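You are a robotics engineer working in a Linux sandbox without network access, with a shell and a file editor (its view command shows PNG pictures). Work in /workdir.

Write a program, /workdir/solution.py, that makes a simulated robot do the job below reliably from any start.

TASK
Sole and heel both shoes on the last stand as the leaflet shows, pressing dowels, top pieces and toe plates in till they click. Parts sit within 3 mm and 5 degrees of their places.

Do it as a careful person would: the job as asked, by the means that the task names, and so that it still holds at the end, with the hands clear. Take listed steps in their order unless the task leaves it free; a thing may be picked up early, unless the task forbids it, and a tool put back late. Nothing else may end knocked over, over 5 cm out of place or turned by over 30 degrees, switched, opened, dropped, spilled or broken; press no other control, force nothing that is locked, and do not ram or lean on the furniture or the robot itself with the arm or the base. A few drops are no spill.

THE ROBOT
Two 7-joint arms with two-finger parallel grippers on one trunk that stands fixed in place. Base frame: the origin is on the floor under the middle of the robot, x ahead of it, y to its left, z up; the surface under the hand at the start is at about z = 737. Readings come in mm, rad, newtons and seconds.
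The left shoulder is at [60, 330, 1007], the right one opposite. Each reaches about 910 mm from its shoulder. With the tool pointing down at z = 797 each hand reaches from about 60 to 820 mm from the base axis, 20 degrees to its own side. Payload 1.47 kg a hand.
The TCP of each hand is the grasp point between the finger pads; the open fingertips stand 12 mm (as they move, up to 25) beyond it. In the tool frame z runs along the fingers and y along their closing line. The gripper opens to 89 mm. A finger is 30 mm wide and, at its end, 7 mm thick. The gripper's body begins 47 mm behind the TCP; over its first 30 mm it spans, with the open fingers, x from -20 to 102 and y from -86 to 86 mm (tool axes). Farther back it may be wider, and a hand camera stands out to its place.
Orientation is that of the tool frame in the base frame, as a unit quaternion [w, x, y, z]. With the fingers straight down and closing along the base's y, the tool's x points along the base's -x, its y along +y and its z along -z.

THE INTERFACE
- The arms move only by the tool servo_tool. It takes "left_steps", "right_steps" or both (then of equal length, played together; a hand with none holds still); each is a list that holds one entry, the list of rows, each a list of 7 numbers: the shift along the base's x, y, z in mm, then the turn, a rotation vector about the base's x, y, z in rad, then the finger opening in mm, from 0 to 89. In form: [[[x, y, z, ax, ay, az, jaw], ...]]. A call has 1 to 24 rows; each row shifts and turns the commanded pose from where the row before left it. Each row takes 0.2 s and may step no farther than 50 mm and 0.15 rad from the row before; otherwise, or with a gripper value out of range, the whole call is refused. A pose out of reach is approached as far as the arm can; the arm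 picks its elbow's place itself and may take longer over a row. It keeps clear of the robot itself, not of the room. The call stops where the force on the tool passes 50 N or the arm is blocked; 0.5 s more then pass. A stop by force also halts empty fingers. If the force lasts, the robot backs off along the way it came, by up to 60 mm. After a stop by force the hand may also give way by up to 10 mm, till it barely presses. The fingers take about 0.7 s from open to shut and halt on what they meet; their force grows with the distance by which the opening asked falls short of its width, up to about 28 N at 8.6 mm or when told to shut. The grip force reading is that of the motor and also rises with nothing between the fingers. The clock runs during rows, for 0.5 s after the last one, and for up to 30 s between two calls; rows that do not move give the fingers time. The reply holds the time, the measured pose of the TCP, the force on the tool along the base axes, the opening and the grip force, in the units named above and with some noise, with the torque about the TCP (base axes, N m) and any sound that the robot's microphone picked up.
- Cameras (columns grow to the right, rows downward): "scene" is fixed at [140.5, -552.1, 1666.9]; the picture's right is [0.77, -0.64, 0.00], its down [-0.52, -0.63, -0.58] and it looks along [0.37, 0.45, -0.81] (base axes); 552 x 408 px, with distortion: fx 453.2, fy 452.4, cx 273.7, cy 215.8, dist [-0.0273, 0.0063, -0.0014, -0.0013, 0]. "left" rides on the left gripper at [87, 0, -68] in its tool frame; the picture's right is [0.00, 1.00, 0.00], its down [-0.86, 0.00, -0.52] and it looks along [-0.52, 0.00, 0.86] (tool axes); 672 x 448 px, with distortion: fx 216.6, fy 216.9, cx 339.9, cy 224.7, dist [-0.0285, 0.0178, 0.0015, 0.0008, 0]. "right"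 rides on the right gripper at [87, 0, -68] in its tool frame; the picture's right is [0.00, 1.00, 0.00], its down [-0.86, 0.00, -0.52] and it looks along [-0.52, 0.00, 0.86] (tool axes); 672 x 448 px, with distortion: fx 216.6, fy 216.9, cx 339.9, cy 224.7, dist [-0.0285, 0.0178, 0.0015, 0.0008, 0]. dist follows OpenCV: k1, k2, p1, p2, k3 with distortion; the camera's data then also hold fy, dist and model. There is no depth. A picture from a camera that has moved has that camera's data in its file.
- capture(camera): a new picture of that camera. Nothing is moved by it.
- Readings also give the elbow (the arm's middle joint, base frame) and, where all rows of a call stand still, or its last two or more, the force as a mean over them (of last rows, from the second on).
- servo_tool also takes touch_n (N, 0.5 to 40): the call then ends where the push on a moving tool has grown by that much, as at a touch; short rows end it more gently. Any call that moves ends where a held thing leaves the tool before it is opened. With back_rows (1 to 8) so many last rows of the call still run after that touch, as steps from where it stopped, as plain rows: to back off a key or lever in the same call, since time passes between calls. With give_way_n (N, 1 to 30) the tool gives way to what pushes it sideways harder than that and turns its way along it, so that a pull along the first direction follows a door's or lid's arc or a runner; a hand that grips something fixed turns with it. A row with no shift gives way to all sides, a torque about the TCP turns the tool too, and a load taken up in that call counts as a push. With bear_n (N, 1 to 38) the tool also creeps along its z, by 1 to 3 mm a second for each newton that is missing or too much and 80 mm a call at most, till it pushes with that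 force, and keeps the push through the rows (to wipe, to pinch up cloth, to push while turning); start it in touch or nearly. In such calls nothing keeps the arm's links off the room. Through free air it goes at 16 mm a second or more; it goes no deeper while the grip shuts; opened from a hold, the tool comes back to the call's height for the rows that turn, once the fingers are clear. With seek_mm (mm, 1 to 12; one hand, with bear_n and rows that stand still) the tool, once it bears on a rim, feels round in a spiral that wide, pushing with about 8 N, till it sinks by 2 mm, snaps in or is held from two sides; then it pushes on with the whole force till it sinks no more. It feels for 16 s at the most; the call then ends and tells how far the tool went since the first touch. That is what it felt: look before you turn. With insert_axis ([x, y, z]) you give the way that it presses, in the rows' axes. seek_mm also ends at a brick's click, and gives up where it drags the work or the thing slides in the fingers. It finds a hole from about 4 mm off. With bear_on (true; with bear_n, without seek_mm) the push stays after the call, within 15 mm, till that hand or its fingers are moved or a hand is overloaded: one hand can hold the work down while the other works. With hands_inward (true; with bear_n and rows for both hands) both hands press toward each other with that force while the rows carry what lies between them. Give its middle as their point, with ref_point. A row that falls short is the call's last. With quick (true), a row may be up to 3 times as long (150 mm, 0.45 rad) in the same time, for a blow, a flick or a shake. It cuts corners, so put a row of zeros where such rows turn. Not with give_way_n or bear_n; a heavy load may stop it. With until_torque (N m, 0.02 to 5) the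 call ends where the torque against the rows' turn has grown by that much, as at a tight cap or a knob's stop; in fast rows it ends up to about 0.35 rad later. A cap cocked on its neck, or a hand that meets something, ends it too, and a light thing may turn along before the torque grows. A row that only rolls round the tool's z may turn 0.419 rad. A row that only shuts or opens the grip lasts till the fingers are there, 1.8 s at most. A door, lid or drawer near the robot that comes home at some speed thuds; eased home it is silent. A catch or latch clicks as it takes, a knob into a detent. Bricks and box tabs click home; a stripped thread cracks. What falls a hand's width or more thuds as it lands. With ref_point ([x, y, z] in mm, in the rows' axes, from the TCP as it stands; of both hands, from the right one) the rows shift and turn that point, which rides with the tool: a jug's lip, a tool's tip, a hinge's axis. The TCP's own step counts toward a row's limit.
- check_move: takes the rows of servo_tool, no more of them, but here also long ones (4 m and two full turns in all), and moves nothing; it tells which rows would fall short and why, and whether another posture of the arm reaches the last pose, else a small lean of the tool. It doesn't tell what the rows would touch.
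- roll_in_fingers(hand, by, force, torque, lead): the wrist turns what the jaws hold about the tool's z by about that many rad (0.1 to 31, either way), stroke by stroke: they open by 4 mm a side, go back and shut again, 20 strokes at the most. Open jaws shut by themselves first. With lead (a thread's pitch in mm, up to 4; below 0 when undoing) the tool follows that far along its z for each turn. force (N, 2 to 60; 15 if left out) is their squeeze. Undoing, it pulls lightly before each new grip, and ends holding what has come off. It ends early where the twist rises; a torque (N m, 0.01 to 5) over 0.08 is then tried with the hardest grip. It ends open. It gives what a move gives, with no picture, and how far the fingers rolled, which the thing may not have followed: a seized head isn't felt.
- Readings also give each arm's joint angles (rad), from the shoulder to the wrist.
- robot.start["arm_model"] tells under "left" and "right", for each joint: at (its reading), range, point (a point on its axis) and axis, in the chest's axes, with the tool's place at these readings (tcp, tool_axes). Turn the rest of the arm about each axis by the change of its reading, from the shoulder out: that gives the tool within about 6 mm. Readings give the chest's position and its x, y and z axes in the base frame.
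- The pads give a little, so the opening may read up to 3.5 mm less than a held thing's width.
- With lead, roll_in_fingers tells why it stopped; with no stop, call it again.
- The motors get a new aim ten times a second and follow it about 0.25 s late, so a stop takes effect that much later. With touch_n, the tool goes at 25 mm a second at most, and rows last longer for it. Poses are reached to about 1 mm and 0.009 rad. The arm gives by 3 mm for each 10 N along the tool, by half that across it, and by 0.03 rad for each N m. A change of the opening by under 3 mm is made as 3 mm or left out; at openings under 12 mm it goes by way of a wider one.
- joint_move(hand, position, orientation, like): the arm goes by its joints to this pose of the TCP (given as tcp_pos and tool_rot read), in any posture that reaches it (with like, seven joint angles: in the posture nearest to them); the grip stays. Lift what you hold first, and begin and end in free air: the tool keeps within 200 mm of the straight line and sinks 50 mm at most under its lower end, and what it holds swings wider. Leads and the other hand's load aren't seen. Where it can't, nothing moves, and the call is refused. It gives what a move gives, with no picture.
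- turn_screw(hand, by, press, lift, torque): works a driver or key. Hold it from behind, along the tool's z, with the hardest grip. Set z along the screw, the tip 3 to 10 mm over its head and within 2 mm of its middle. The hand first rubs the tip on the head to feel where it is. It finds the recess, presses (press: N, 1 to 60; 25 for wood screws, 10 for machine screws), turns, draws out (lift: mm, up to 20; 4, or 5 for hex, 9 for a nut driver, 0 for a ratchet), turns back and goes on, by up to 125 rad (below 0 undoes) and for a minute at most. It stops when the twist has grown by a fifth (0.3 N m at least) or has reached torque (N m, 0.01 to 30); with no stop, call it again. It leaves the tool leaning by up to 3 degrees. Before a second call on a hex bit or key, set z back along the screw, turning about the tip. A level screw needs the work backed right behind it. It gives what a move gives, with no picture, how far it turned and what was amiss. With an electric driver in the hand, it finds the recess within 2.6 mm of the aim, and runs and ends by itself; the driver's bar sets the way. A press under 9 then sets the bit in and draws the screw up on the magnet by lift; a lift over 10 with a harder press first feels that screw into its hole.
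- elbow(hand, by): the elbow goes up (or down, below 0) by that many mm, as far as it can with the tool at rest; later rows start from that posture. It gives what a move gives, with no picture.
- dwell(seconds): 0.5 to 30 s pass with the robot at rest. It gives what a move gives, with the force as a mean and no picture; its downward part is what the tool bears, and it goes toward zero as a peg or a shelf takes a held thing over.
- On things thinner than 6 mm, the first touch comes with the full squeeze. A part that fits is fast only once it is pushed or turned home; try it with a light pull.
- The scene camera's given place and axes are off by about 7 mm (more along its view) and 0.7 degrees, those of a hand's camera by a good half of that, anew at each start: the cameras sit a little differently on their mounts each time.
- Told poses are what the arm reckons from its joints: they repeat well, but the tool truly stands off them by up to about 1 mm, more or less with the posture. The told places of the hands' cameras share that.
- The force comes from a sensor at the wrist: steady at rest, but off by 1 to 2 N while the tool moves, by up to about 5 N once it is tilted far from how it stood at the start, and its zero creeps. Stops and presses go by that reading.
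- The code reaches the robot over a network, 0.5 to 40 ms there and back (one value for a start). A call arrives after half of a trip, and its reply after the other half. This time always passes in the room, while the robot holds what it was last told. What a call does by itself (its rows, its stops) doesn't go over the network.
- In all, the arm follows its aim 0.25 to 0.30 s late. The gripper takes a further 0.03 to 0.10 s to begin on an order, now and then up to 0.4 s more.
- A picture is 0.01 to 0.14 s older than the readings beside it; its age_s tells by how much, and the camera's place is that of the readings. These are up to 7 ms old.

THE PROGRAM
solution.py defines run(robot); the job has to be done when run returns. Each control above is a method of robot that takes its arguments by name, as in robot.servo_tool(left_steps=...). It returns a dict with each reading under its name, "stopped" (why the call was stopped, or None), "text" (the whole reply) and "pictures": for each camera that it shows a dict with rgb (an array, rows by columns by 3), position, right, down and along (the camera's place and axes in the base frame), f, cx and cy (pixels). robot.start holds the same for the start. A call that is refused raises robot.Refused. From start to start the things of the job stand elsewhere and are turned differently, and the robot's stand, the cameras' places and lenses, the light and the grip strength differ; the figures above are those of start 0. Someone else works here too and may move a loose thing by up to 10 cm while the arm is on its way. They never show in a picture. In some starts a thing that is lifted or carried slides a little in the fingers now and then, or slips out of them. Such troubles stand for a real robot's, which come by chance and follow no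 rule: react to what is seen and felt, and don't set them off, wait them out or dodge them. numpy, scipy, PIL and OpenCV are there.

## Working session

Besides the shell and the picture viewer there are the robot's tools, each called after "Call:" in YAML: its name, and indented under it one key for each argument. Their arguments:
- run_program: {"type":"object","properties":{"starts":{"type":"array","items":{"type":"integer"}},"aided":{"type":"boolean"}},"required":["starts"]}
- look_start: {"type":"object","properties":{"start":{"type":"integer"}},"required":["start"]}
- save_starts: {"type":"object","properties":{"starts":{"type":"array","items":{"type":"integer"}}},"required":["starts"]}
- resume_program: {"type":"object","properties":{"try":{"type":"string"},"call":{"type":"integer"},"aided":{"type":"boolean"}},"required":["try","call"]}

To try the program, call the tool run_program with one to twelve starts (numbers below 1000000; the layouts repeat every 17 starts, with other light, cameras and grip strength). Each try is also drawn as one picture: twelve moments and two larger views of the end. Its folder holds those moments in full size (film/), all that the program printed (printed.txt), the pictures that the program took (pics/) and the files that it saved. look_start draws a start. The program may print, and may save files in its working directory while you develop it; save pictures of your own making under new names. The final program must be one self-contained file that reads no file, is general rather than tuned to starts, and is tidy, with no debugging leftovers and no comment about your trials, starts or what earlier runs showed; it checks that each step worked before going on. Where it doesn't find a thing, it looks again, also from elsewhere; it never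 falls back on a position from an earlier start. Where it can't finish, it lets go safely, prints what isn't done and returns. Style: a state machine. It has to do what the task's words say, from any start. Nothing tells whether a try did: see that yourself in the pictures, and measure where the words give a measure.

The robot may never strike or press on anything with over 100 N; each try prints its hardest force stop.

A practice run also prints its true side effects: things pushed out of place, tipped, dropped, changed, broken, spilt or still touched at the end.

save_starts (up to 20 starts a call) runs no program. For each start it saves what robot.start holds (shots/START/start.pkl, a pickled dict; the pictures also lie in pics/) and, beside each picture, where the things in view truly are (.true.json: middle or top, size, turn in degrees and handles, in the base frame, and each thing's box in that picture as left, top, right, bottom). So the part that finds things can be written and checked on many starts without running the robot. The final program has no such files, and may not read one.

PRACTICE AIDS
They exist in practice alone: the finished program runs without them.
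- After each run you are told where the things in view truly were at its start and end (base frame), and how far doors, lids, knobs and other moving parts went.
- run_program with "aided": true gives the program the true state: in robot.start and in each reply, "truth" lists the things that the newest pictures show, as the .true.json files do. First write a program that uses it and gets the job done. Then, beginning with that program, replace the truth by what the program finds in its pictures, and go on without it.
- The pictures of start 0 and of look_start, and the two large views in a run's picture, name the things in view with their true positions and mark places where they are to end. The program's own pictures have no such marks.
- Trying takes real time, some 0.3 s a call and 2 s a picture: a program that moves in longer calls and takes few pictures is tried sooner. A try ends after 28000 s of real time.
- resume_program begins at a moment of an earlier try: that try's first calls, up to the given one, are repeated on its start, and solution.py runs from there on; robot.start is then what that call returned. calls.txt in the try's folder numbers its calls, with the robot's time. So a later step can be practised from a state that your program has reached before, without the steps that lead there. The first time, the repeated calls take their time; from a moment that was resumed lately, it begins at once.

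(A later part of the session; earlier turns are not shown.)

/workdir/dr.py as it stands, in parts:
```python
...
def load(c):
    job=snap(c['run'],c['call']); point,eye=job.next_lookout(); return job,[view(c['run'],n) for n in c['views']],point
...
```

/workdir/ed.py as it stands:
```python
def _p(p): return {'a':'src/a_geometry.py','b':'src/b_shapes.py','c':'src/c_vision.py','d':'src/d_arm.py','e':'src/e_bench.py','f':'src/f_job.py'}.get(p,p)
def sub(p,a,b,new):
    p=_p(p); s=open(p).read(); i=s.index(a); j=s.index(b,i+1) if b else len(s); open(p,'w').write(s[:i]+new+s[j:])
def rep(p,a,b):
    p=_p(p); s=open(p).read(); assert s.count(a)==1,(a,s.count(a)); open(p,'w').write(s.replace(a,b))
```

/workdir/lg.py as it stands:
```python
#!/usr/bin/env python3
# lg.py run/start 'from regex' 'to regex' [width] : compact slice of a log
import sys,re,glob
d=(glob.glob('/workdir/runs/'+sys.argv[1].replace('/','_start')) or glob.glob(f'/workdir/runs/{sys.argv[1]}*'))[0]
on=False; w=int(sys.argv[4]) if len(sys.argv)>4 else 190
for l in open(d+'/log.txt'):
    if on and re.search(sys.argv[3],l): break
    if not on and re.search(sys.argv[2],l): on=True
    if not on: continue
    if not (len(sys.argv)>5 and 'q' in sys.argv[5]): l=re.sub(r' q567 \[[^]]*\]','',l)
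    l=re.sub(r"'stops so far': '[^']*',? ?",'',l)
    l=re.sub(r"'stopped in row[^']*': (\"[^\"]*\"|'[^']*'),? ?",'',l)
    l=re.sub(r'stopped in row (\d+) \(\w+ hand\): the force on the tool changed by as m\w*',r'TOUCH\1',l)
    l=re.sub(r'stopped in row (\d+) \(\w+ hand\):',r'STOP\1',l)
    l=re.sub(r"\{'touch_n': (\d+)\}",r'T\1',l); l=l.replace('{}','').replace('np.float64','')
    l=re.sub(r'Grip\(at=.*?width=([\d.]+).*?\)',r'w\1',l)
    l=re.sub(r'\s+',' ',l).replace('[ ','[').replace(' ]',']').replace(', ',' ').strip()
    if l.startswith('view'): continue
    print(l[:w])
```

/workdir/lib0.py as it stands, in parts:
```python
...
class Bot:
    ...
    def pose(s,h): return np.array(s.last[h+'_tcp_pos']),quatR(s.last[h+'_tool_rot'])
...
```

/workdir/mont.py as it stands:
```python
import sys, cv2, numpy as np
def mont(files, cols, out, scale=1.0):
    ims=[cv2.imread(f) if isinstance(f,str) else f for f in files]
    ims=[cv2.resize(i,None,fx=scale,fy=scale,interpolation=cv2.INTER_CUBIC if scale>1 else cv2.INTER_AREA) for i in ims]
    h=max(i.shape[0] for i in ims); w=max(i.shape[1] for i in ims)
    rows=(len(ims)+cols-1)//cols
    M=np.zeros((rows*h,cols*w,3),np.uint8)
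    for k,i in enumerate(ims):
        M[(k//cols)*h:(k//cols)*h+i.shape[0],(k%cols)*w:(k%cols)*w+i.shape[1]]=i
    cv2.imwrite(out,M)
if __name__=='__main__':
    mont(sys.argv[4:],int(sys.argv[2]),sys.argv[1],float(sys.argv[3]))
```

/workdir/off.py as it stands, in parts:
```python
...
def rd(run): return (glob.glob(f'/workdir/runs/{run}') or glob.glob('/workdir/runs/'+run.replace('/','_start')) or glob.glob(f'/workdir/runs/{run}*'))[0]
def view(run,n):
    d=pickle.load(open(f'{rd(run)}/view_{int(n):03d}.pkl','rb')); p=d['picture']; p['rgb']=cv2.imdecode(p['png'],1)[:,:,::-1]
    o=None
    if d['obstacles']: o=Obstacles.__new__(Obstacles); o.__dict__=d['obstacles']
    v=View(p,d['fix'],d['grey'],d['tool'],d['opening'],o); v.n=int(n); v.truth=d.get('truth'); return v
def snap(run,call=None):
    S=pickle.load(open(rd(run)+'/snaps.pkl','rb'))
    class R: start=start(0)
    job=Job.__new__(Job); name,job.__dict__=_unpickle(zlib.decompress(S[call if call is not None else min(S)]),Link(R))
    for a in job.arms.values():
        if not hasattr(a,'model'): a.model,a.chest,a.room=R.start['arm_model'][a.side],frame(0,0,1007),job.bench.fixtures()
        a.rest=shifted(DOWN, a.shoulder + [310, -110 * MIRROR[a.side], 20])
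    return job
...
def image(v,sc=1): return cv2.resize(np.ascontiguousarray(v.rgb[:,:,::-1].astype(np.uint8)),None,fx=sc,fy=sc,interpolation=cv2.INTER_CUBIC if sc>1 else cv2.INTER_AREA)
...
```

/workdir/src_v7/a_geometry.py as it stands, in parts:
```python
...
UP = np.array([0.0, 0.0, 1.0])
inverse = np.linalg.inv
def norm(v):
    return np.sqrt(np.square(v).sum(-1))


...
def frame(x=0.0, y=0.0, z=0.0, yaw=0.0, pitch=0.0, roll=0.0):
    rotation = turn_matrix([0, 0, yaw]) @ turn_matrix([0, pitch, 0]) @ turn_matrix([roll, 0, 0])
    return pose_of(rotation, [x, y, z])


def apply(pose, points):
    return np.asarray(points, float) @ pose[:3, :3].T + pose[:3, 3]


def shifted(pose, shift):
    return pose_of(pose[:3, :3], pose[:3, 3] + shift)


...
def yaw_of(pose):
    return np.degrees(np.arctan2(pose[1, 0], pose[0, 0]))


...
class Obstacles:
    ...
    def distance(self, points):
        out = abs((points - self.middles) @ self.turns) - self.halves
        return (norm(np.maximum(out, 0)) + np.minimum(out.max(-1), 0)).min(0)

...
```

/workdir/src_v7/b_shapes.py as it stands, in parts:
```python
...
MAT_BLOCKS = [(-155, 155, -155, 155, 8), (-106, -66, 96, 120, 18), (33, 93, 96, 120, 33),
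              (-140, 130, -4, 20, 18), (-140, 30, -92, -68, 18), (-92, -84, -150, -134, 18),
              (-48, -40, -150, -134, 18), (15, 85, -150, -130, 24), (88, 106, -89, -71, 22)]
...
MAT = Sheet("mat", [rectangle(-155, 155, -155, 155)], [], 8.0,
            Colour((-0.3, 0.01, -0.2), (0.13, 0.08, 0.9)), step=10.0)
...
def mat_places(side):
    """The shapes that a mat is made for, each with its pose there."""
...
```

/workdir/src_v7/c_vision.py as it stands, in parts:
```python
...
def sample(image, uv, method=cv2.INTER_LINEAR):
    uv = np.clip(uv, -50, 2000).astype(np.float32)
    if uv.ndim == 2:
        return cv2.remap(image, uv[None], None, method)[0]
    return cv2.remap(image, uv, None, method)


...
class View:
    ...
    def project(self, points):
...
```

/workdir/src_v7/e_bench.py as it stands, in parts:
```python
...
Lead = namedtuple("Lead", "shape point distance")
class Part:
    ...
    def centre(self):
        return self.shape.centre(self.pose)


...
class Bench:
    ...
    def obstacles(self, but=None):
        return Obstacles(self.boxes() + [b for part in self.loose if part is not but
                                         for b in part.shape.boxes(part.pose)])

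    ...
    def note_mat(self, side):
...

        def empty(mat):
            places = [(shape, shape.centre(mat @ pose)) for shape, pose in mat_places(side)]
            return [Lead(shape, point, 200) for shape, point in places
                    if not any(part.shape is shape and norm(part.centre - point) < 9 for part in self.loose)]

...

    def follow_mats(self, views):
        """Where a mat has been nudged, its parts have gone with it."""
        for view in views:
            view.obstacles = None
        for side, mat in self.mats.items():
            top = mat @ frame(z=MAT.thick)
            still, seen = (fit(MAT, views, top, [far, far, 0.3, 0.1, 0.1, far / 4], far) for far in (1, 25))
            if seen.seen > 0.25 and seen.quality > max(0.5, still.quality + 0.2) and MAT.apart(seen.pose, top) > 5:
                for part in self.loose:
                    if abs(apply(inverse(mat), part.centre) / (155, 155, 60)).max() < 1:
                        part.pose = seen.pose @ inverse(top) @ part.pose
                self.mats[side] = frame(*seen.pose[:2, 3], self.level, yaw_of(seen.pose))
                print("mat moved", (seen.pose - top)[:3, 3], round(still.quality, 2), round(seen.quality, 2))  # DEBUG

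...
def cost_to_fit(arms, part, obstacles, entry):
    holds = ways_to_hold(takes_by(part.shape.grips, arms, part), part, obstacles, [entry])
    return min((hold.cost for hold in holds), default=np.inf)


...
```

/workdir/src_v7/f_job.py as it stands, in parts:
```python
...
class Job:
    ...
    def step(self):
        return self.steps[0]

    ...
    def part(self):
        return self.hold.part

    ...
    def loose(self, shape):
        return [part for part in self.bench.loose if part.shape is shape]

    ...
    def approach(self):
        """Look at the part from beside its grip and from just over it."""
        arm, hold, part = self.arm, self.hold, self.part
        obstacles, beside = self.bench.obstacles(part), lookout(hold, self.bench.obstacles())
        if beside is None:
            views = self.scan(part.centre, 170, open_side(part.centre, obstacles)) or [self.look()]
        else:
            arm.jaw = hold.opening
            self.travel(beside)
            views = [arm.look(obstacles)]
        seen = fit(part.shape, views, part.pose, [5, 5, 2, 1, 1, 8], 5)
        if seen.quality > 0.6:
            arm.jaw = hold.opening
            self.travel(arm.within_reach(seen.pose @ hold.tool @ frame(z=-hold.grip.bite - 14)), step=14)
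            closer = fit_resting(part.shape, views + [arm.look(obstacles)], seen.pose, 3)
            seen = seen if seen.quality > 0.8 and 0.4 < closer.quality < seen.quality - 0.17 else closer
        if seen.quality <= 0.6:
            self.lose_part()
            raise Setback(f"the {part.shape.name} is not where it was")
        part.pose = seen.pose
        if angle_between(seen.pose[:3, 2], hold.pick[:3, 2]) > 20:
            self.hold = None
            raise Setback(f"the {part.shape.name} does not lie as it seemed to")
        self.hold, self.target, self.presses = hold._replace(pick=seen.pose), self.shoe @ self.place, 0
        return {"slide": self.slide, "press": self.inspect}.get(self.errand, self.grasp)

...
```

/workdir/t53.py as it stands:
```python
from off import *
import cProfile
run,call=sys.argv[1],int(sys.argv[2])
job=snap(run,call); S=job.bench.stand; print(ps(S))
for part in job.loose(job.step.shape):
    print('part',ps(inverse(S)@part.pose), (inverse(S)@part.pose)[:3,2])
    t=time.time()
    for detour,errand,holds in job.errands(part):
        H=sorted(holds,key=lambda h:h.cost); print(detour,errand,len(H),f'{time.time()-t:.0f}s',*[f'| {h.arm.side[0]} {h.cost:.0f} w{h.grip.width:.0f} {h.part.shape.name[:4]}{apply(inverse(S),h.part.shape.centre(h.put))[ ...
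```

```bash
cd /workdir && ./lg.py 039/35 'plan \[18\]' 'align \[18' 170 | grep -v "^fit parts\|^fit mat\|== rec\|== find\|^#[0-9]* t[0-9]* . [0-9]* .* j89" | head -50;  ./lg.py 039/35 'plan \[19\]' 'next_step \[19' 170 | grep "^plan\|locate\|>>>" | head -24
```

```text
== plan [18] toe plate right call 475 real 1061
#476 t928 r 24 [34.4 -453.7 94.5] j0 -> [369.5 -440.4 1026.0] F [-0.7 0.0 0.4] o 0.0 g 21.8 E-8/38/366
#477 t928 r 1 [0. 0. 0.] j0 -> [369.3 -440.0 1026.0] F [-0.7 -0.1 0.3] o 0.0 g 22.5 E-8/38/366
== approach [18] toe plate right call 477 real 1068
plan left cost 73 w40.0 (False 0 0 0) pick [484.84 287.16 776.83] yaw 7.3 tilt 180.0 put [524.71 28.28 904.72] yaw 3.1 tilt 180.0
#478 t932 l 13 [63.85 -103.98 -194.66] j53 -> [432.5 335.2 832.5] F [0.5 0.0 0.3] o 53.1 g 0.0 E1/4/305
fit toe plate v[83] q0.94 s1.00 [489.43 286.49 756.96] yaw 7.2 tilt 0.6 d [-0.35 -1.28 -1.68] [0.59 -0.2 -0.06]
#480 t934 l 7 [51.84 -49.73 -37.39] j53 -> [484.7 285.5 794.4] F [0.7 0.1 0.1] o 53.1 g 0.1 E-2/10/352
fit toe plate v[83 84] q0.88 s1.00 [489.09 287.26 759.] yaw 6.5 tilt 12.1 d [0.04 0.8 2.29] [1.48 -11.69 -0.67]
fit toe plate v[83 84] q0.86 s1.00 [489.72 287.44 757.54] yaw 7.1 tilt 0.0 d [0.25 0.13 -1.72] [0.01 -0. 0.5]
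== grasp [18] toe plate right call 481 real 1073
#482 t935 l 6 [0.21 1.34 -18.97] j53 T5 -> [484.3 286.9 787.8] F [0.6 0.0 0.1] o 52.8 g 0.0 E-2/11/351 TOUCH4
#483 t936 l 3 [0. 0. 10.] j53 -> [485.3 286.7 798.1] F [1.0 0.5 -0.2] o 53.1 g 0.0 E-2/10/354
>>> Setback: the fingers do not get round the part
== plan [18] toe plate right call 483 real 1075
#484 t942 l 17 [-115.3 153.2 228.9] j53 -> [369.4 440.3 1026.5] F [0.8 -0.1 0.2] o 53.1 g 0.0 E-2/11/367
== approach [18] toe plate right call 484 real 1082
plan right cost 93 w20.9 (False 180 8 0) pick [362.02 -420.19 767.78] yaw -62.3 tilt 172.0 put [530.31 29.77 907.26] yaw 92.8 tilt 172.0
>>> HOLD r 93 21 (0 180 8 0)
#485 t946 r 13 [-73.15 26.78 -197.51] j34 -> [295.8 -413.7 827.8] F [-0.6 0.2 0.7] o 33.9 g 0.0 E-2/13/214
fit toe plate v[85] q0.92 s1.00 [363.45 -413.28 745.92] yaw -151.3 tilt 0.7 d [1.38 4.81 -0.73] [-0.62 0.37 0.94]
#487 t948 r 7 [69.23 -3.64 -40.92] j34 -> [365.1 -416.9 787.3] F [-0.9 -0.1 0.4] o 33.9 g 0.0 E-0/1/270
fit toe plate v[85 86] q0.48 s1.00 [363.44 -413.52 746.81] yaw -152.3 tilt 6.2 d [-0.15 -0.36 1.] [-3.87 3.87 -0.91]
fit toe plate v[85 86] q0.45 s1.00 [363.59 -412.76 744.91] yaw -151.2 tilt 0.0 d [0.31 0.89 -2.02] [-0.01 0.01 1.08]
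== grasp [18] toe plate right call 488 real 1087
#489 t949 r 6 [-1.5 1.96 -20.07] j34 T5 -> [363.3 -415.2 766.8] F [-0.8 -0.5 0.9] o 33.9 g 0.1 E0/0/267
#490 t951 r 5 [0. 0. 0.] j9 -> [363.3 -415.2 766.8] F [-0.7 -0.4 0.8] o 8.0 g 0.0 E0/0/267
>>> Setback: the grip has missed
#491 t954 r 7 [0. 0. 0.] j34 -> [363.3 -415.2 766.8] F [-0.7 -0.4 0.8] o 34.6 g 0.0 E0/0/267
#492 t955 r 4 [0. 0. 22.] j34 -> [363.5 -415.2 789.6] F [-0.6 0.2 0.7] o 34.6 g 0.0 E-0/2/268
== search [18] toe plate right call 492 real 1090
locate toe plate v[87 88] 4.8s [291.72 -404.02 732.09] yaw 36.7 tilt 180.0
== plan [18] toe plate right call 497 real 1104
== approach [18] toe plate right call 498 real 1112
plan left cost 76 w40.0 (False 0 0 0) pick [484.76 286.83 775.71] yaw 7.1 tilt 180.0 put [524.71 28.28 904.72] yaw 3.1 tilt 180.0
#499 t982 l 13 [63.92 -104.35 -195.69] j53 -> [432.7 335.5 830.6] F [0.7 0.3 -0.1] o 53.1 g 0.0 E1/3/306
fit toe plate v[89] q0.93 s1.00 [488.76 286.07 756.21] yaw 6.9 tilt 0.6 d [-0.96 -1.35 -1.32] [0.58 -0.24 -0.21]
#501 t985 l 7 [50.93 -50.41 -36.25] j53 -> [484.2 284.4 795.1] F [0.6 0.2 0.1] o 53.1 g 0.1 E-2/10/352
fit toe plate v[89 90] q0.85 s1.00 [489.4 287.3 757.24] yaw 6.2 tilt 1.3 d [0.63 1.24 1.02] [0.67 0.36 -0.62]
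fit toe plate v[89 90] q0.85 s1.00 [489.37 287.44 757.23] yaw 6.9 tilt 0.0 d [-0.03 0.11 -0.01] [0.02 0. 0.65]
== grasp [18] toe plate right call 502 real 1116
#503 t986 l 6 [0.43 2.16 -19.4] j53 T5 -> [484.1 285.8 787.8] F [0.4 0.6 0.6] o 52.8 g 0.0 E-2/11/351 TOUCH4
#504 t987 l 3 [0. 0. 10.] j53 -> [483.8 286.0 797.4] F [0.7 -0.1 -0.2] o 53.1 g 0.1 E-2/9/351
>>> Setback: the fingers do not get round the part
== plan [18] toe plate right call 504 real 1118
== approach [18] toe plate right call 504 real 1146
plan left cost 75 w40.0 (False 0 0 0) pick [484.41 286.84 775.41] yaw 6.9 tilt 180.0 put [524.41 27.67 904.31] yaw 2.8 tilt 180.0
#505 t1008 l 5 [-50.67 50.02 33.02] j53 -> [432.8 336.8 830.5] F [0.7 0.0 0.0] o 53.1 g 0.1 E1/4/305
fit toe plate v[91] q0.93 s1.00 [488.98 286.17 756.13] yaw 7.3 tilt 0.5 d [-0.38 -1.24 -1.1] [0.47 -0.2 0.44]
#507 t1010 l 7 [51.1 -51.59 -36.22] j53 -> [484.8 284.5 794.6] F [0.5 -0.1 0.1] o 53.1 g 0.0 E-2/10/352
plan left cost 237 w40.002833125001416 (False 0 0 0) pick [289.4 -404.5 758.73] yaw 49.2 tilt 141.3 put [469.43 155.19 906.78] yaw -29.6 tilt 141.2
>>> HOLD l 237 40 (0 0 0 0) via set down
>>> tight
>>> tight
>>> tight
locate toe plate v[100 101] 2.1s [471.22 152.86 876.15] yaw -40.3 tilt 180.0
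plan left cost 43 w39.97804916412207 (False 0 0 0) pick [466.81 156.84 899.83] yaw -32.7 tilt 180.0 put [466.07 157.14 903.82] yaw -34.6 tilt 180.0
>>> HOLD l 43 40 (0 0 0 0) via set down
locate toe plate v[104 105] 1.9s [470.94 153.21 876.62] yaw -40.9 tilt 180.0 [529.39 28.67 881.27] yaw 1.3 tilt 0.0
plan left cost 39 w39.97781966060228 (False 0 0 0) pick [466.59 157.22 900.29] yaw -33.4 tilt 180.0 put [466.08 157.13 903.81] yaw -34.6 tilt 180.0
>>> HOLD l 39 40 (0 0 0 0) via set down
locate toe plate v[108 109] 2.3s [470.39 153.82 876.1] yaw -42.3 tilt 180.0
plan left cost 44 w39.97780479622679 (False 0 0 0) pick [466.13 157.93 899.77] yaw -34.7 tilt 180.0 put [466.09 157.13 903.81] yaw -34.6 tilt 180.0
>>> HOLD l 44 40 (0 0 0 0) via set down
locate toe plate v[112 113] 2.1s [469.9 153.02 876.68] yaw -42.7 tilt 180.0
plan left cost 38 w39.97781332996209 (False 0 0 0) pick [465.68 157.17 900.36] yaw -35.2 tilt 180.0 put [466.08 157.13 903.82] yaw -34.6 tilt 180.0
>>> HOLD l 38 40 (0 0 0 0) via set down
locate toe plate v[116 117] 3.3s [470.51 152.95 876.39] yaw -41.7 tilt 180.0
plan left cost 41 w39.97781288396118 (False 0 0 0) pick [466.21 157.02 900.06] yaw -34.2 tilt 180.0 put [466.08 157.13 903.81] yaw -34.6 tilt 180.0
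>>> HOLD l 41 40 (0 0 0 0) via set down
locate toe plate v[120 121] 2.4s [471.21 153.41 876.36] yaw -41.8 tilt 180.0
plan left cost 42 w39.895034392170544 (False 0 0 0) pick [465.95 158.11 900.05] yaw -41.8 tilt 180.0 put [465.12 157.76 903.82] yaw -42.2 tilt 180.0
>>> HOLD l 42 40 (0 0 0 0) via set down
locate toe plate v[124 125] 2.2s [470.46 152.72 876.54] yaw -42.1 tilt 180.0 [528.96 30.45 882.43] yaw 1.4 tilt 0.0
```

```bash
cd /workdir && python3 off.py 2 0.9 039/35:83 84 85 86; ./lg.py 039/35 'plan \[19\]' 'next_step \[19' 170 | grep "^plan\|locate\|>>>" | tail -14; sed -n 272,284p src/b_shapes.py
```

```text
>>> HOLD l 40 40 (0 0 0 0) via set down
locate toe plate v[140 141] 2.4s [470.39 153.36 876.15] yaw -42.0 tilt 180.0
plan left cost 44 w39.94409179513087 (False 0 0 0) pick [465.82 157.64 899.83] yaw -36.2 tilt 180.0 put [465.8 157.32 903.82] yaw -36.4 tilt 180.0
>>> HOLD l 44 40 (0 0 0 0) via set down
>>> Setback: the grip has missed
locate toe plate v[144 145] 2.0s [468.25 161.88 876.48] yaw -68.8 tilt 180.0
plan left cost 128 w40.0 (True 180 48 0) pick [463.78 173.39 901.8] yaw 111.2 tilt 132.0 put [460.59 140.58 901.65] yaw 32.8 tilt 123.0
>>> HOLD l 128 40 (1 180 48 0) via set down
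locate toe plate v[148 149] 1.8s [472.66 149.58 887.38] yaw 26.4 tilt 49.0
plan left cost 72 w40.0 (False 0 -8 0) pick [480.9 156.57 905.51] yaw 27.8 tilt 139.0 put [516.4 155.63 906.17] yaw 2.8 tilt 172.0
>>> short toe plate 2.3
>>> seen 0.9 [0.3 -0.76 3.62] [0.05 0.08 0.83]
>>> before 1.4
>>> pressed 1 26 -0.6
# The right-hand mat, its rests and its holders: x from, x to, y from, y to, height over the bench.
MAT_BLOCKS = [(-155, 155, -155, 155, 8), (-106, -66, 96, 120, 18), (33, 93, 96, 120, 33),
              (-140, 130, -4, 20, 18), (-140, 30, -92, -68, 18), (-92, -84, -150, -134, 18),
              (-48, -40, -150, -134, 18), (15, 85, -150, -130, 24), (88, 106, -89, -71, 22)]
FOOT = Sheet("foot", [rectangle(-22, 120, -109, 109)], [circle(x, y, 6) for x, y in BOLTS], 10.0, None, step=10.0)
MAT = Sheet("mat", [rectangle(-155, 155, -155, 155)], [], 8.0,
            Colour((-0.3, 0.01, -0.2), (0.13, 0.08, 0.9)), step=10.0)
LEAFLET = Sheet("leaflet", [rectangle(0, 315, -210, 210)], [], 0.0,
                Colour((0.03, -0.09, 0.85), (0.15, 0.1, 0.4)), step=10.0)
LEAFLET_LEAN = -60.0


def mat_places(side):
```

View /workdir/v/a.png

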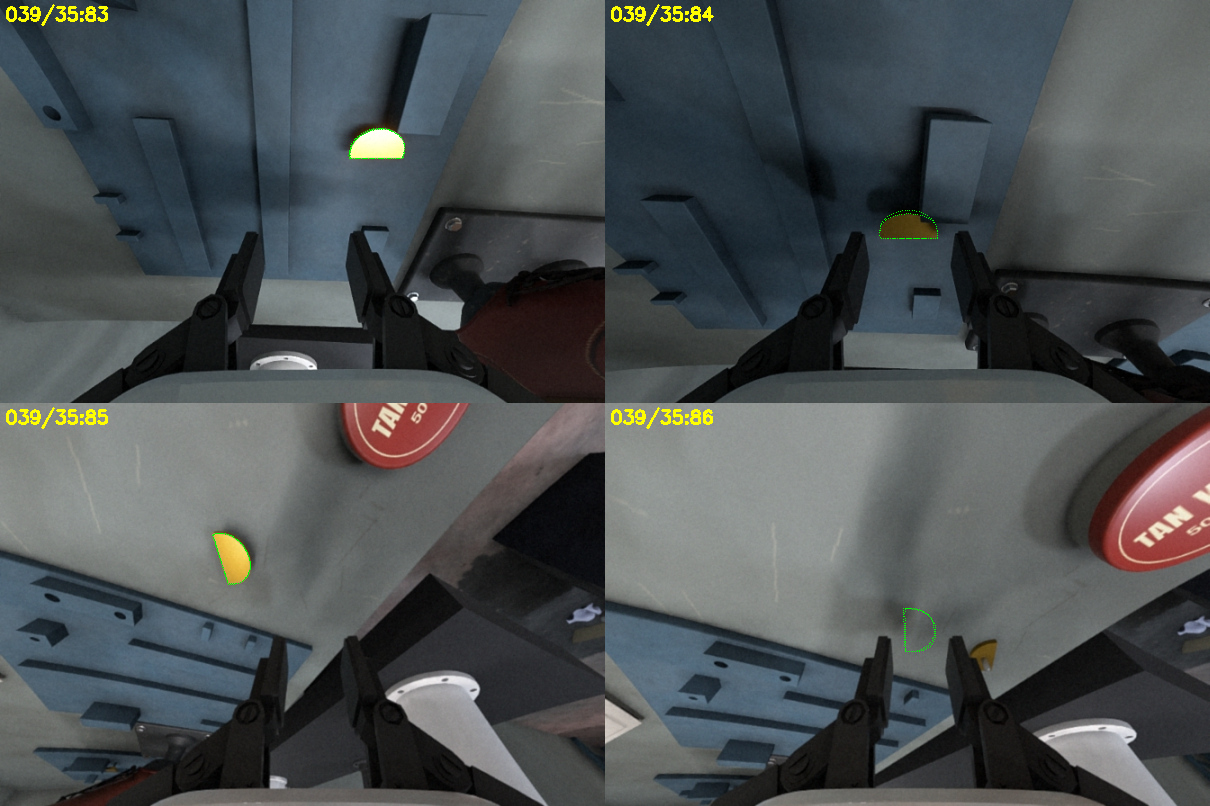

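```bash
cd /workdir && ls runs/039_start35 | grep -v view_; cat tr.py | head -40; cat > t65.py <<'E'
from off import *
import re
for n in (19,20,21,26,29,32,33):
    run=f'039/{n}'; S=pickle.load(open(rd(run)+'/snaps.pkl','rb')); job=snap(run,min(k for k in S if k>80))
    import json
    T=[t for f in glob.glob(f'shots/{n}/pics/*.true.json') for t in (lambda j:j if isinstance(j,list) else j.get('things',j))(json.load(open(f)))]
    say(n,[(s,m[:2,3].round(1),round(yaw_of(m),1)) for s,m in job.bench.mats.items()],{str([t[k] for k in t if k not in('box','name')][:3]) for t in T if 'board' in str(t)})
job=snap('039/35',475); m=job.bench.mats['left']; say(ps(m))
ims=[]
for n in (83,84):
    v=view('039/35',n); im=image(v,2)
    for x0,x1,y0,y1,z in MAT_BLOCKS:
        P=v.project(apply(m,[(x0,-y0,z),(x1,-y0,z),(x1,-y1,z),(x0,-y1,z)])); cv2.polylines(im,[(P*2+.5).round().astype(np.int32)],True,(0,255,0),1)
    ims.append(im[0:720,500:1140])
mont(ims,2,'v/a.png')
E
python3 t65.py
```

```text
calls.txt
film
film.png
fits.pkl
log.txt
pics
printed.txt
snaps.pkl
solution.py
import json,pickle
def truth(s):
    T={}
    for c in ['left','right','scene']:
        for t in json.load(open(f'/workdir/shots/{s}/pics/000_{c}.true.json'))['things']: T[(t['name'],tuple(t['centre']))]=t
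    return [T[k] for k in sorted(T,key=lambda k:(k[0],k[1][1]))]
def start(s): return pickle.load(open(f'/workdir/shots/{s}/start.pkl','rb'))
19 [('left', array([506.1, 280.8]), np.float64(10.0)), ('right', array([ 492.2, -372.5]), np.float64(8.0))] set()
20 [('left', array([529. , 350.6]), np.float64(20.4)), ('right', array([ 542.6, -261.6]), np.float64(7.9))] set()
21 [('left', array([529.8, 244.8]), np.float64(-17.7)), ('right', array([ 490.5, -308.4]), np.float64(-6.8))] set()
26 [('left', array([679.2, 300.1]), np.float64(-22.9)), ('right', array([ 539.6, -229.2]), np.float64(-7.0))] set()
29 [('left', array([524.6, 175.1]), np.float64(-6.2)), ('right', array([ 430.2, -435.3]), np.float64(-2.3))] set()
32 [('left', array([524.5, 382.8]), np.float64(0.3)), ('right', array([ 468. , -178.5]), np.float64(-0.4))] set()
33 [('left', array([520.9, 233.1]), np.float64(-11.4)), ('right', array([ 446.7, -365.4]), np.float64(-1.2))] set()
[464.65 374.92 731.64] yaw 4.2 tilt 0.0
```

View /workdir/v/a.png

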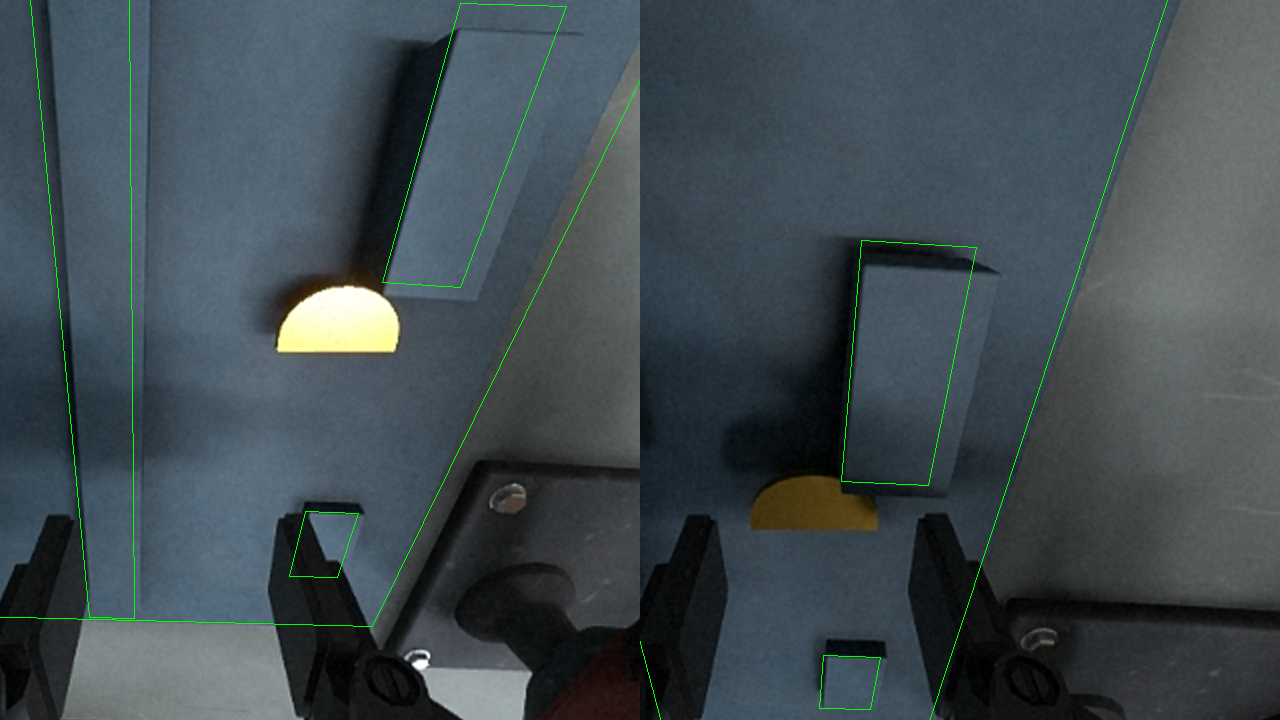

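```bash
cd /workdir && cat > t66.py <<'E'
from off import *
m=frame(464,371,731.6,4.0); ims=[]
V=[view('039/35',n) for n in (83,84)]
for v in V: v.obstacles=None
s=rawfit(MAT,V,m@frame(z=8),[3,3,.3,.1,.1,1],5); say(ps(s.pose),s.quality); m=frame(*s.pose[:2,3],731.6,yaw_of(s.pose))
for v in V:
  for z,xs,ys in ((33,(10,110),(85,135)),(18,(-140,-40),(85,135))):
    X,Y=np.meshgrid(np.arange(xs[0],xs[1],1/6),np.arange(ys[0],ys[1],1/6)); P=apply(m,np.stack([X,-Y,0*X+z],-1)); im=sample(v.rgb,v.project(P))[...,::-1]; im=np.clip(im*2,0,255).astype(np.uint8).copy()
    for x in range(xs[0],xs[1],10): cv2.line(im,((x-xs[0])*6,0),((x-xs[0])*6,300),(0,160,0),1); cv2.putText(im,str(x),((x-xs[0])*6+2,10),0,.35,(0,255,255))
    for y in range(90,135,10): cv2.line(im,(0,(y-85)*6),(600,(y-85)*6),(0,160,0),1); cv2.putText(im,str(y),(2,(y-85)*6-2),0,.35,(0,255,255))
    ims.append(im)
mont(ims,2,'v/a.png')
E
python3 t66.py
```

```text
[464.55 372.18 739.94] yaw 3.7 tilt 0.0 0.8626368315792747
```

View /workdir/v/a.png

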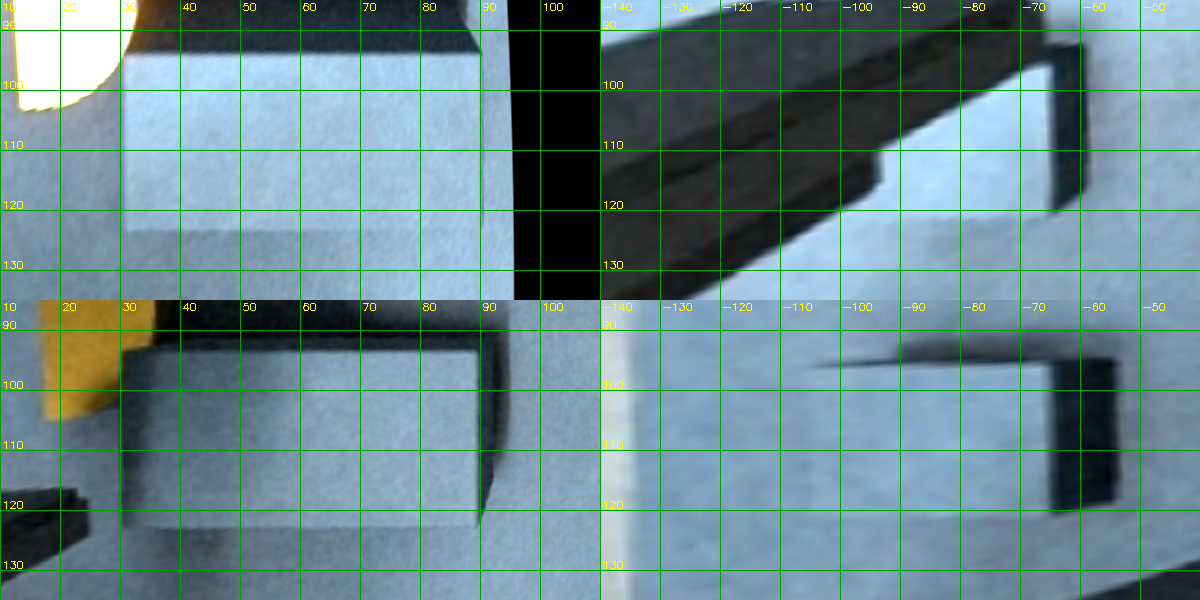

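```bash
cd /workdir && cat > t66.py <<'E'
from off import *
m=frame(464.55,372.18,731.6,3.7); ims=[]
V=[view('039/35',n) for n in (83,84)]
for v in V:
    X,Y=np.meshgrid(np.arange(-160,160,1/4),np.arange(-160,30,1/4)); P=apply(m,np.stack([X,-Y,0*X+18],-1)); im=sample(v.rgb,v.project(P))[...,::-1]; im=np.clip(im*2,0,255).astype(np.uint8).copy()
    for x0,x1,y0,y1,z in MAT_BLOCKS:
        C=np.array([(x0,-y0,z),(x1,-y0,z),(x1,-y1,z),(x0,-y1,z)],float); e=apply(inverse(m),v.pose[:3,3]); C=e+(C-e)*((18-e[2])/(z-e[2]))
        cv2.polylines(im,[((C[:,:2]*[1,-1]+160)*4).round().astype(np.int32)],True,(0,140,0),1)
    ims.append(im)
mont(ims[:1],1,'v/a.png')
E
python3 t66.py
```

```text
(no output)
```

View /workdir/v/a.png

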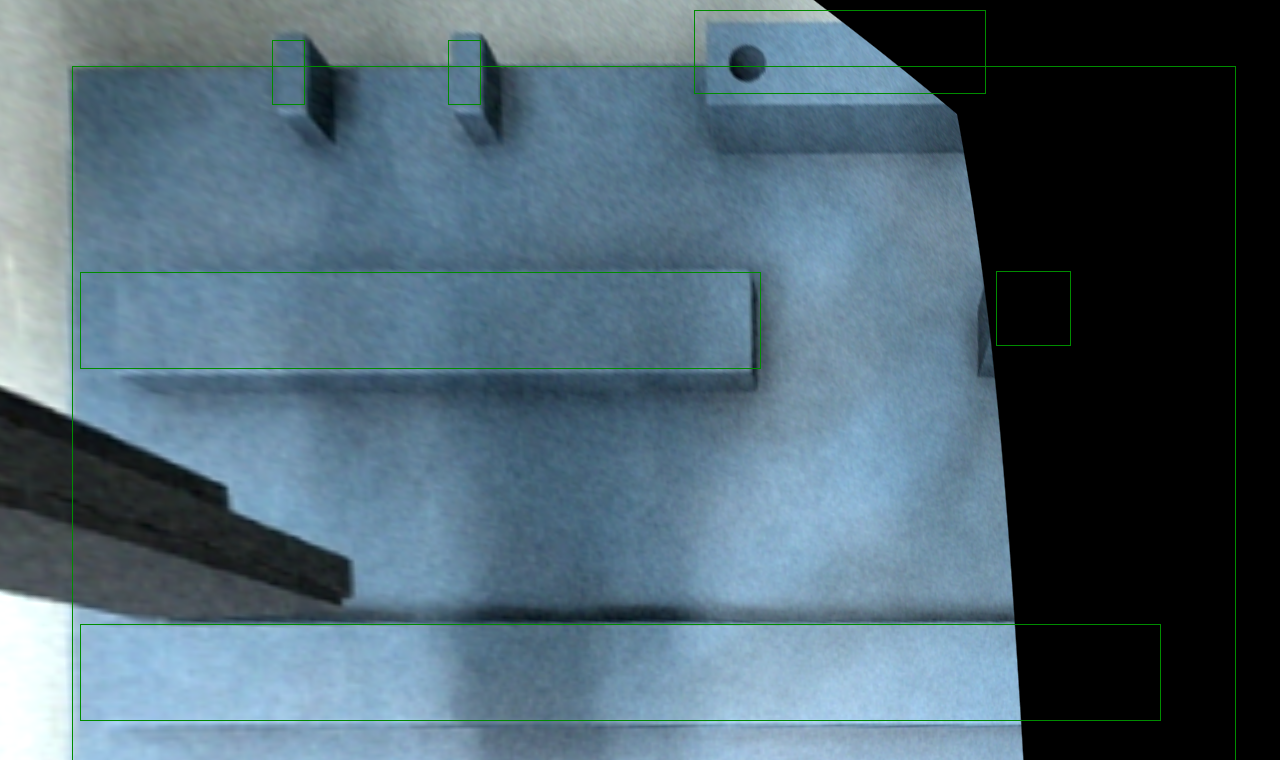

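```bash
cd /workdir && ./lg.py 039/40 'approach \[9\]' 'plan \[9' 150 | grep -v "^fit parts\|^fit mat\|== rec\|== find\|^#[0-9]* t[0-9]* . [0-9]* .* j89" | head -30;  ./lg.py 039/40 'plan \[19\]' 'no way' 170 | grep -v "^fit mat\|== rec\|== find"; timeout 300 python3 t53.py 039/40 539
```

```text
== approach [9] sole right call 259 real 577
plan right cost 71 w54.5 (False 0 8 0) pick [620.86 -61.21 795.65] yaw 1.1 tilt 176.5 put [614.04 54.48 906.68] yaw 5.3 tilt 176.5
#260 t510 r 23 [203.82 323.8 -178.31] j62 -> [574.6 -117.1 847.4] F [0.6 0.0 0.4] o 62.0 g 0.1 E0/1/474
fit sole v[49] q0.95 s0.62 [556.5 -65.17 773.05] yaw 1.2 tilt 0.7 d [0.05 0.28 -1.44] [-0.59 0.2 0.12]
#262 t512 r 7 [45.26 56.46 -33.51] j62 -> [619.8 -60.7 814.2] F [-0.2 0.3 0.3] o 62.0 g 0.1 E-1/2/537
fit sole v[49 50] q0.98 s0.68 [556.44 -65.31 773.13] yaw 1.1 tilt 0.8 d [-0.06 -0.37 0.29] [-0.18 -0.12 -0.14]
fit sole v[49 50] q0.96 s0.69 [556.46 -65.43 773.17] yaw 1.1 tilt 0.1 d [0.02 -0.11 0.08] [-0.07 0.07 0.04]
== grasp [9] sole right call 263 real 582
#264 t514 r 6 [1.07 -0.74 -19.45] j62 T5 -> [620.8 -61.8 795.0] F [0.3 0.3 -0.2] o 62.0 g 0.0 E-0/1/534
#265 t515 r 3 [0.06 0.23 -0.22] j62 T5 -> [620.8 -61.7 795.0] F [0.6 0.4 0.1] o 62.0 g 0.1 E-0/1/534
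#266 t517 r 5 [0. 0. 0.] j42 -> [620.9 -61.7 795.1] F [0.7 0.5 0.3] o 54.8 g 27.9 E-0/1/534
#267 t519 r 5 [0. -0.29 30.47] j42 -> [621.1 -61.7 825.5] F [0.0 0.2 0.0] o 42.0 g 0.0 E-1/2/536 STOP5 the held thing left the tool; the comma
>>> Setback: the grip has missed
#268 t520 r 6 [0. 0. 0.] j62 -> [621.1 -61.7 825.2] F [0.0 0.3 -0.1] o 62.4 g 0.0 E-1/2/536
#269 t522 r 4 [0. 0. 21.6] j62 -> [621.0 -61.6 847.0] F [0.0 -0.1 0.1] o 62.4 g 0.2 E-1/2/539
== search [9] sole right call 269 real 590
locate sole v[51 52] 4.8s [556.91 -65.55 773.13] yaw 1.0 tilt 0.0
== plan [19] toe plate left call 539 real 1170
== approach [19] toe plate left call 539 real 1208
plan left cost 208 w39.743747324746664 (False 0 0 0) pick [815.92 93.8 781.88] yaw -83.8 tilt 158.0 put [693.11 194.35 931.29] yaw -51.5 tilt 115.0
>>> HOLD l 208 40 (0 0 0 0) via set down
#540 t1054 l 13 [25.93 60.13 4.79] j89 -> [790.3 120.7 934.7] F [-0.5 0.3 0.5] o 88.8 g 0.1 E-19/26/630
#542 t1056 l 7 [-6.03 29.7 -6.96] j89 -> [784.4 151.1 927.7] F [-0.6 0.1 0.2] o 88.8 g 0.1 E-14/33/591
fit toe plate v[99 100] q0.98 s1.00 [818.34 98.5 766.84] yaw 81.4 tilt 0.0 d [-2.52 -2.39 3.27] [0.02 -0.05 -0.19]
>>> tight
#544 t1065 l 22 [24.1 -53.98 -124.01] j53 T10 -> [808.1 98.0 805.3] F [3.7 0.4 -0.1] o 52.8 g 0.1 E-26/27/638
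fit toe plate v[99 100 101] q0.98 s1.00 [818.22 98.69 766.31] yaw 81.6 tilt 0.9 d [-0.14 0.22 -0.52] [0.81 0.28 0.14]
fit toe plate v[99 100 101] q0.98 s1.00 [818.21 98.72 766.31] yaw 81.5 tilt 0.0 d [-0. 0. -0.01] [0. 0. -0.08]
== grasp [19] toe plate left call 545 real 1233
#546 t1066 l 6 [4.98 -6.01 -20.04] j53 T5 -> [813.6 90.4 784.7] F [-0.5 -0.2 0.4] o 52.8 g 0.1 E-27/22/642
#547 t1068 l 3 [-0.21 0.75 -0.05] j53 T5 -> [812.9 91.9 784.2] F [-0.3 0.0 0.3] o 52.8 g 0.1 E-26/23/641
#548 t1069 l 3 [0.21 -0.15 0.25] j53 T5 -> [813.0 91.9 784.6] F [-0.4 0.2 0.4] o 52.8 g 0.0 E-26/23/641
#549 t1070 l 5 [0. 0. 0.] j0 -> [813.1 91.9 784.7] F [-0.6 0.2 0.5] o 39.6 g 27.6 E-26/23/641
#550 t1072 l 3 [-0.14 0.26 8.08] j0 -> [813.2 91.9 792.7] F [-0.6 -0.2 0.0] o 39.6 g 27.8 E-26/23/641
== carry [19] toe plate left call 550 real 1244
== set_down [19] toe plate left call 550 real 1244
>>> tight
#551 t1077 l 12 [-80.89 74.31 168.4] j0 T10 -> [808.1 115.8 874.1] F [-0.6 0.2 0.4] o 0.0 g 22.2 E-25/30/634 STOP4 the held thing left the tool; the comman
>>> Setback: STOP4 the held thing left the tool; the commanded pose is now the measured one
#552 t1081 l 12 [0. 0. 0.] j53 -> [807.8 115.5 874.3] F [-0.4 0.3 0.4] o 52.4 g 0.0 E-25/30/634
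#553 t1083 l 4 [0. 0. 22.] j53 -> [807.8 115.9 895.8] F [-0.5 0.1 0.1] o 52.4 g 0.0 E-25/27/637
== search [19] toe plate left call 553 real 1253
#554 t1086 l 10 [-31.18 58.99 11.27] j89 T10 -> [776.5 175.5 908.1] F [-0.6 0.1 0.2] o 88.4 g 0.0 E-15/38/578
#556 t1088 l 7 [4.2 -39.67 56.35] j89 -> [780.5 135.1 964.0] F [-0.4 0.2 0.4] o 88.4 g 0.1 E-18/27/625
locate toe plate v[102 103] 2.6s [753.83 139.9 760.99] yaw -112.9 tilt 53.0
== plan [19] toe plate left call 557 real 1260
>>> [545.55 105.   874.12] yaw 5.4 tilt 0.0
>>> part [ 273.72  -29.9  -110.55] yaw 76.2 tilt 0.0 [ 0. -0.  1.]
>>> 0 insert 0 0s
>>> 40 insert 0 0s
>>> 120 set down 0 4s
>>> 180 insert 0 4s
>>> 180 set down 1 20s | l 208 w40 toe  None (0, 0, 0, 0) t22/65
>>> 280 set down 3 20s | l 178 w39 toe  None (0, 0, 0, 0) t25/25 | l 190 w40 toe  None (0, 0, 0, 0) t22/22
```

```bash
cd /workdir && python3 - <<'E'
from ed import *
sub('b','MAT_BLOCKS = [','FOOT = ','''MAT_BLOCKS = [(-155, 155, -155, 155, 8), (-105, -65, 96, 120, 18), (30, 90, 93, 123, 33),
              (-132, 132, -5, 21, 18), (-132, 28, -93, -67, 18), (-91, -83, -152, -132, 18),
              (-47, -39, -152, -132, 18), (17, 83, -150, -130, 23), (88, 106, -89, -71, 22)]
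''')
rep('f','0.4 < closer.quality','0.55 < closer.quality')
sub('e','        def empty(mat):','    def follow_mats','''        def places(mat):
            return [Lead(shape, shape.centre(mat @ pose), 200) for shape, pose in mat_places(side)]

        def gap(place):
            return min([9] + [norm(part.centre - place.point) for part in self.loose if part.shape is place.shape])

        mats = [part.pose @ inverse(pose) for part in self.loose
                for shape, pose in mat_places(side) if shape is part.shape]
        mats = [frame(*mat[:2, 3], self.level, yaw_of(mat)) for mat in mats]
        mat = min(mats, key=lambda m: sum(map(gap, places(m))), default=None)
        empty = [place for place in places(mat) if gap(place) == 9] if mats else []
        if mats and len(empty) < 6:
            self.mats[side] = mat
            self.leads += empty

''')
E
cat > t67.py <<'E'
from off import *
job=snap(sys.argv[1],int(sys.argv[2])); S=job.bench.stand; part=job.loose(job.step.shape)[0]; ob=job.bench.obstacles(part); arms=job.arms.values()
say(ps(inverse(S)@part.pose),(inverse(S)@part.pose)[:3,2], ps(inverse(S)@job.bench.mats['right']))
for yaw in range(0,360,90):
  for far in (40,80,120):
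    way=frame(yaw=yaw)[:3,0]; pose=shifted(part.pose,far*(part.pose[:3,:3]@way)*[1,1,0]); say(yaw,far,ob.distance(apply(pose,part.shape.cloud)+5*UP).min().round(1),cost_to_fit(arms,Part(part.shape,pose),ob,job.entry))
E
python3 t67.py 039/39 296; python3 off.py 2 0.9 039/39:51 52
```

```text
[ -26.66 -136.74 -108.77] yaw -3.5 tilt 15.5 [-0.03  0.27  0.96] [  82.56 -278.92 -124.5 ] yaw 5.3 tilt 0.0
0 40 2.2 inf
0 80 -6.5 inf
0 120 -9.4 inf
90 40 -4.3 inf
90 80 -5.6 inf
90 120 -5.7 inf
180 40 2.5 135.23711911314268
180 80 6.0 82.62225457385578
180 120 10.1 64.38897012622733
270 40 -3.3 160.1439863023653
270 80 -2.0 56.44048262799953
270 120 -3.0 57.118910135535245
```

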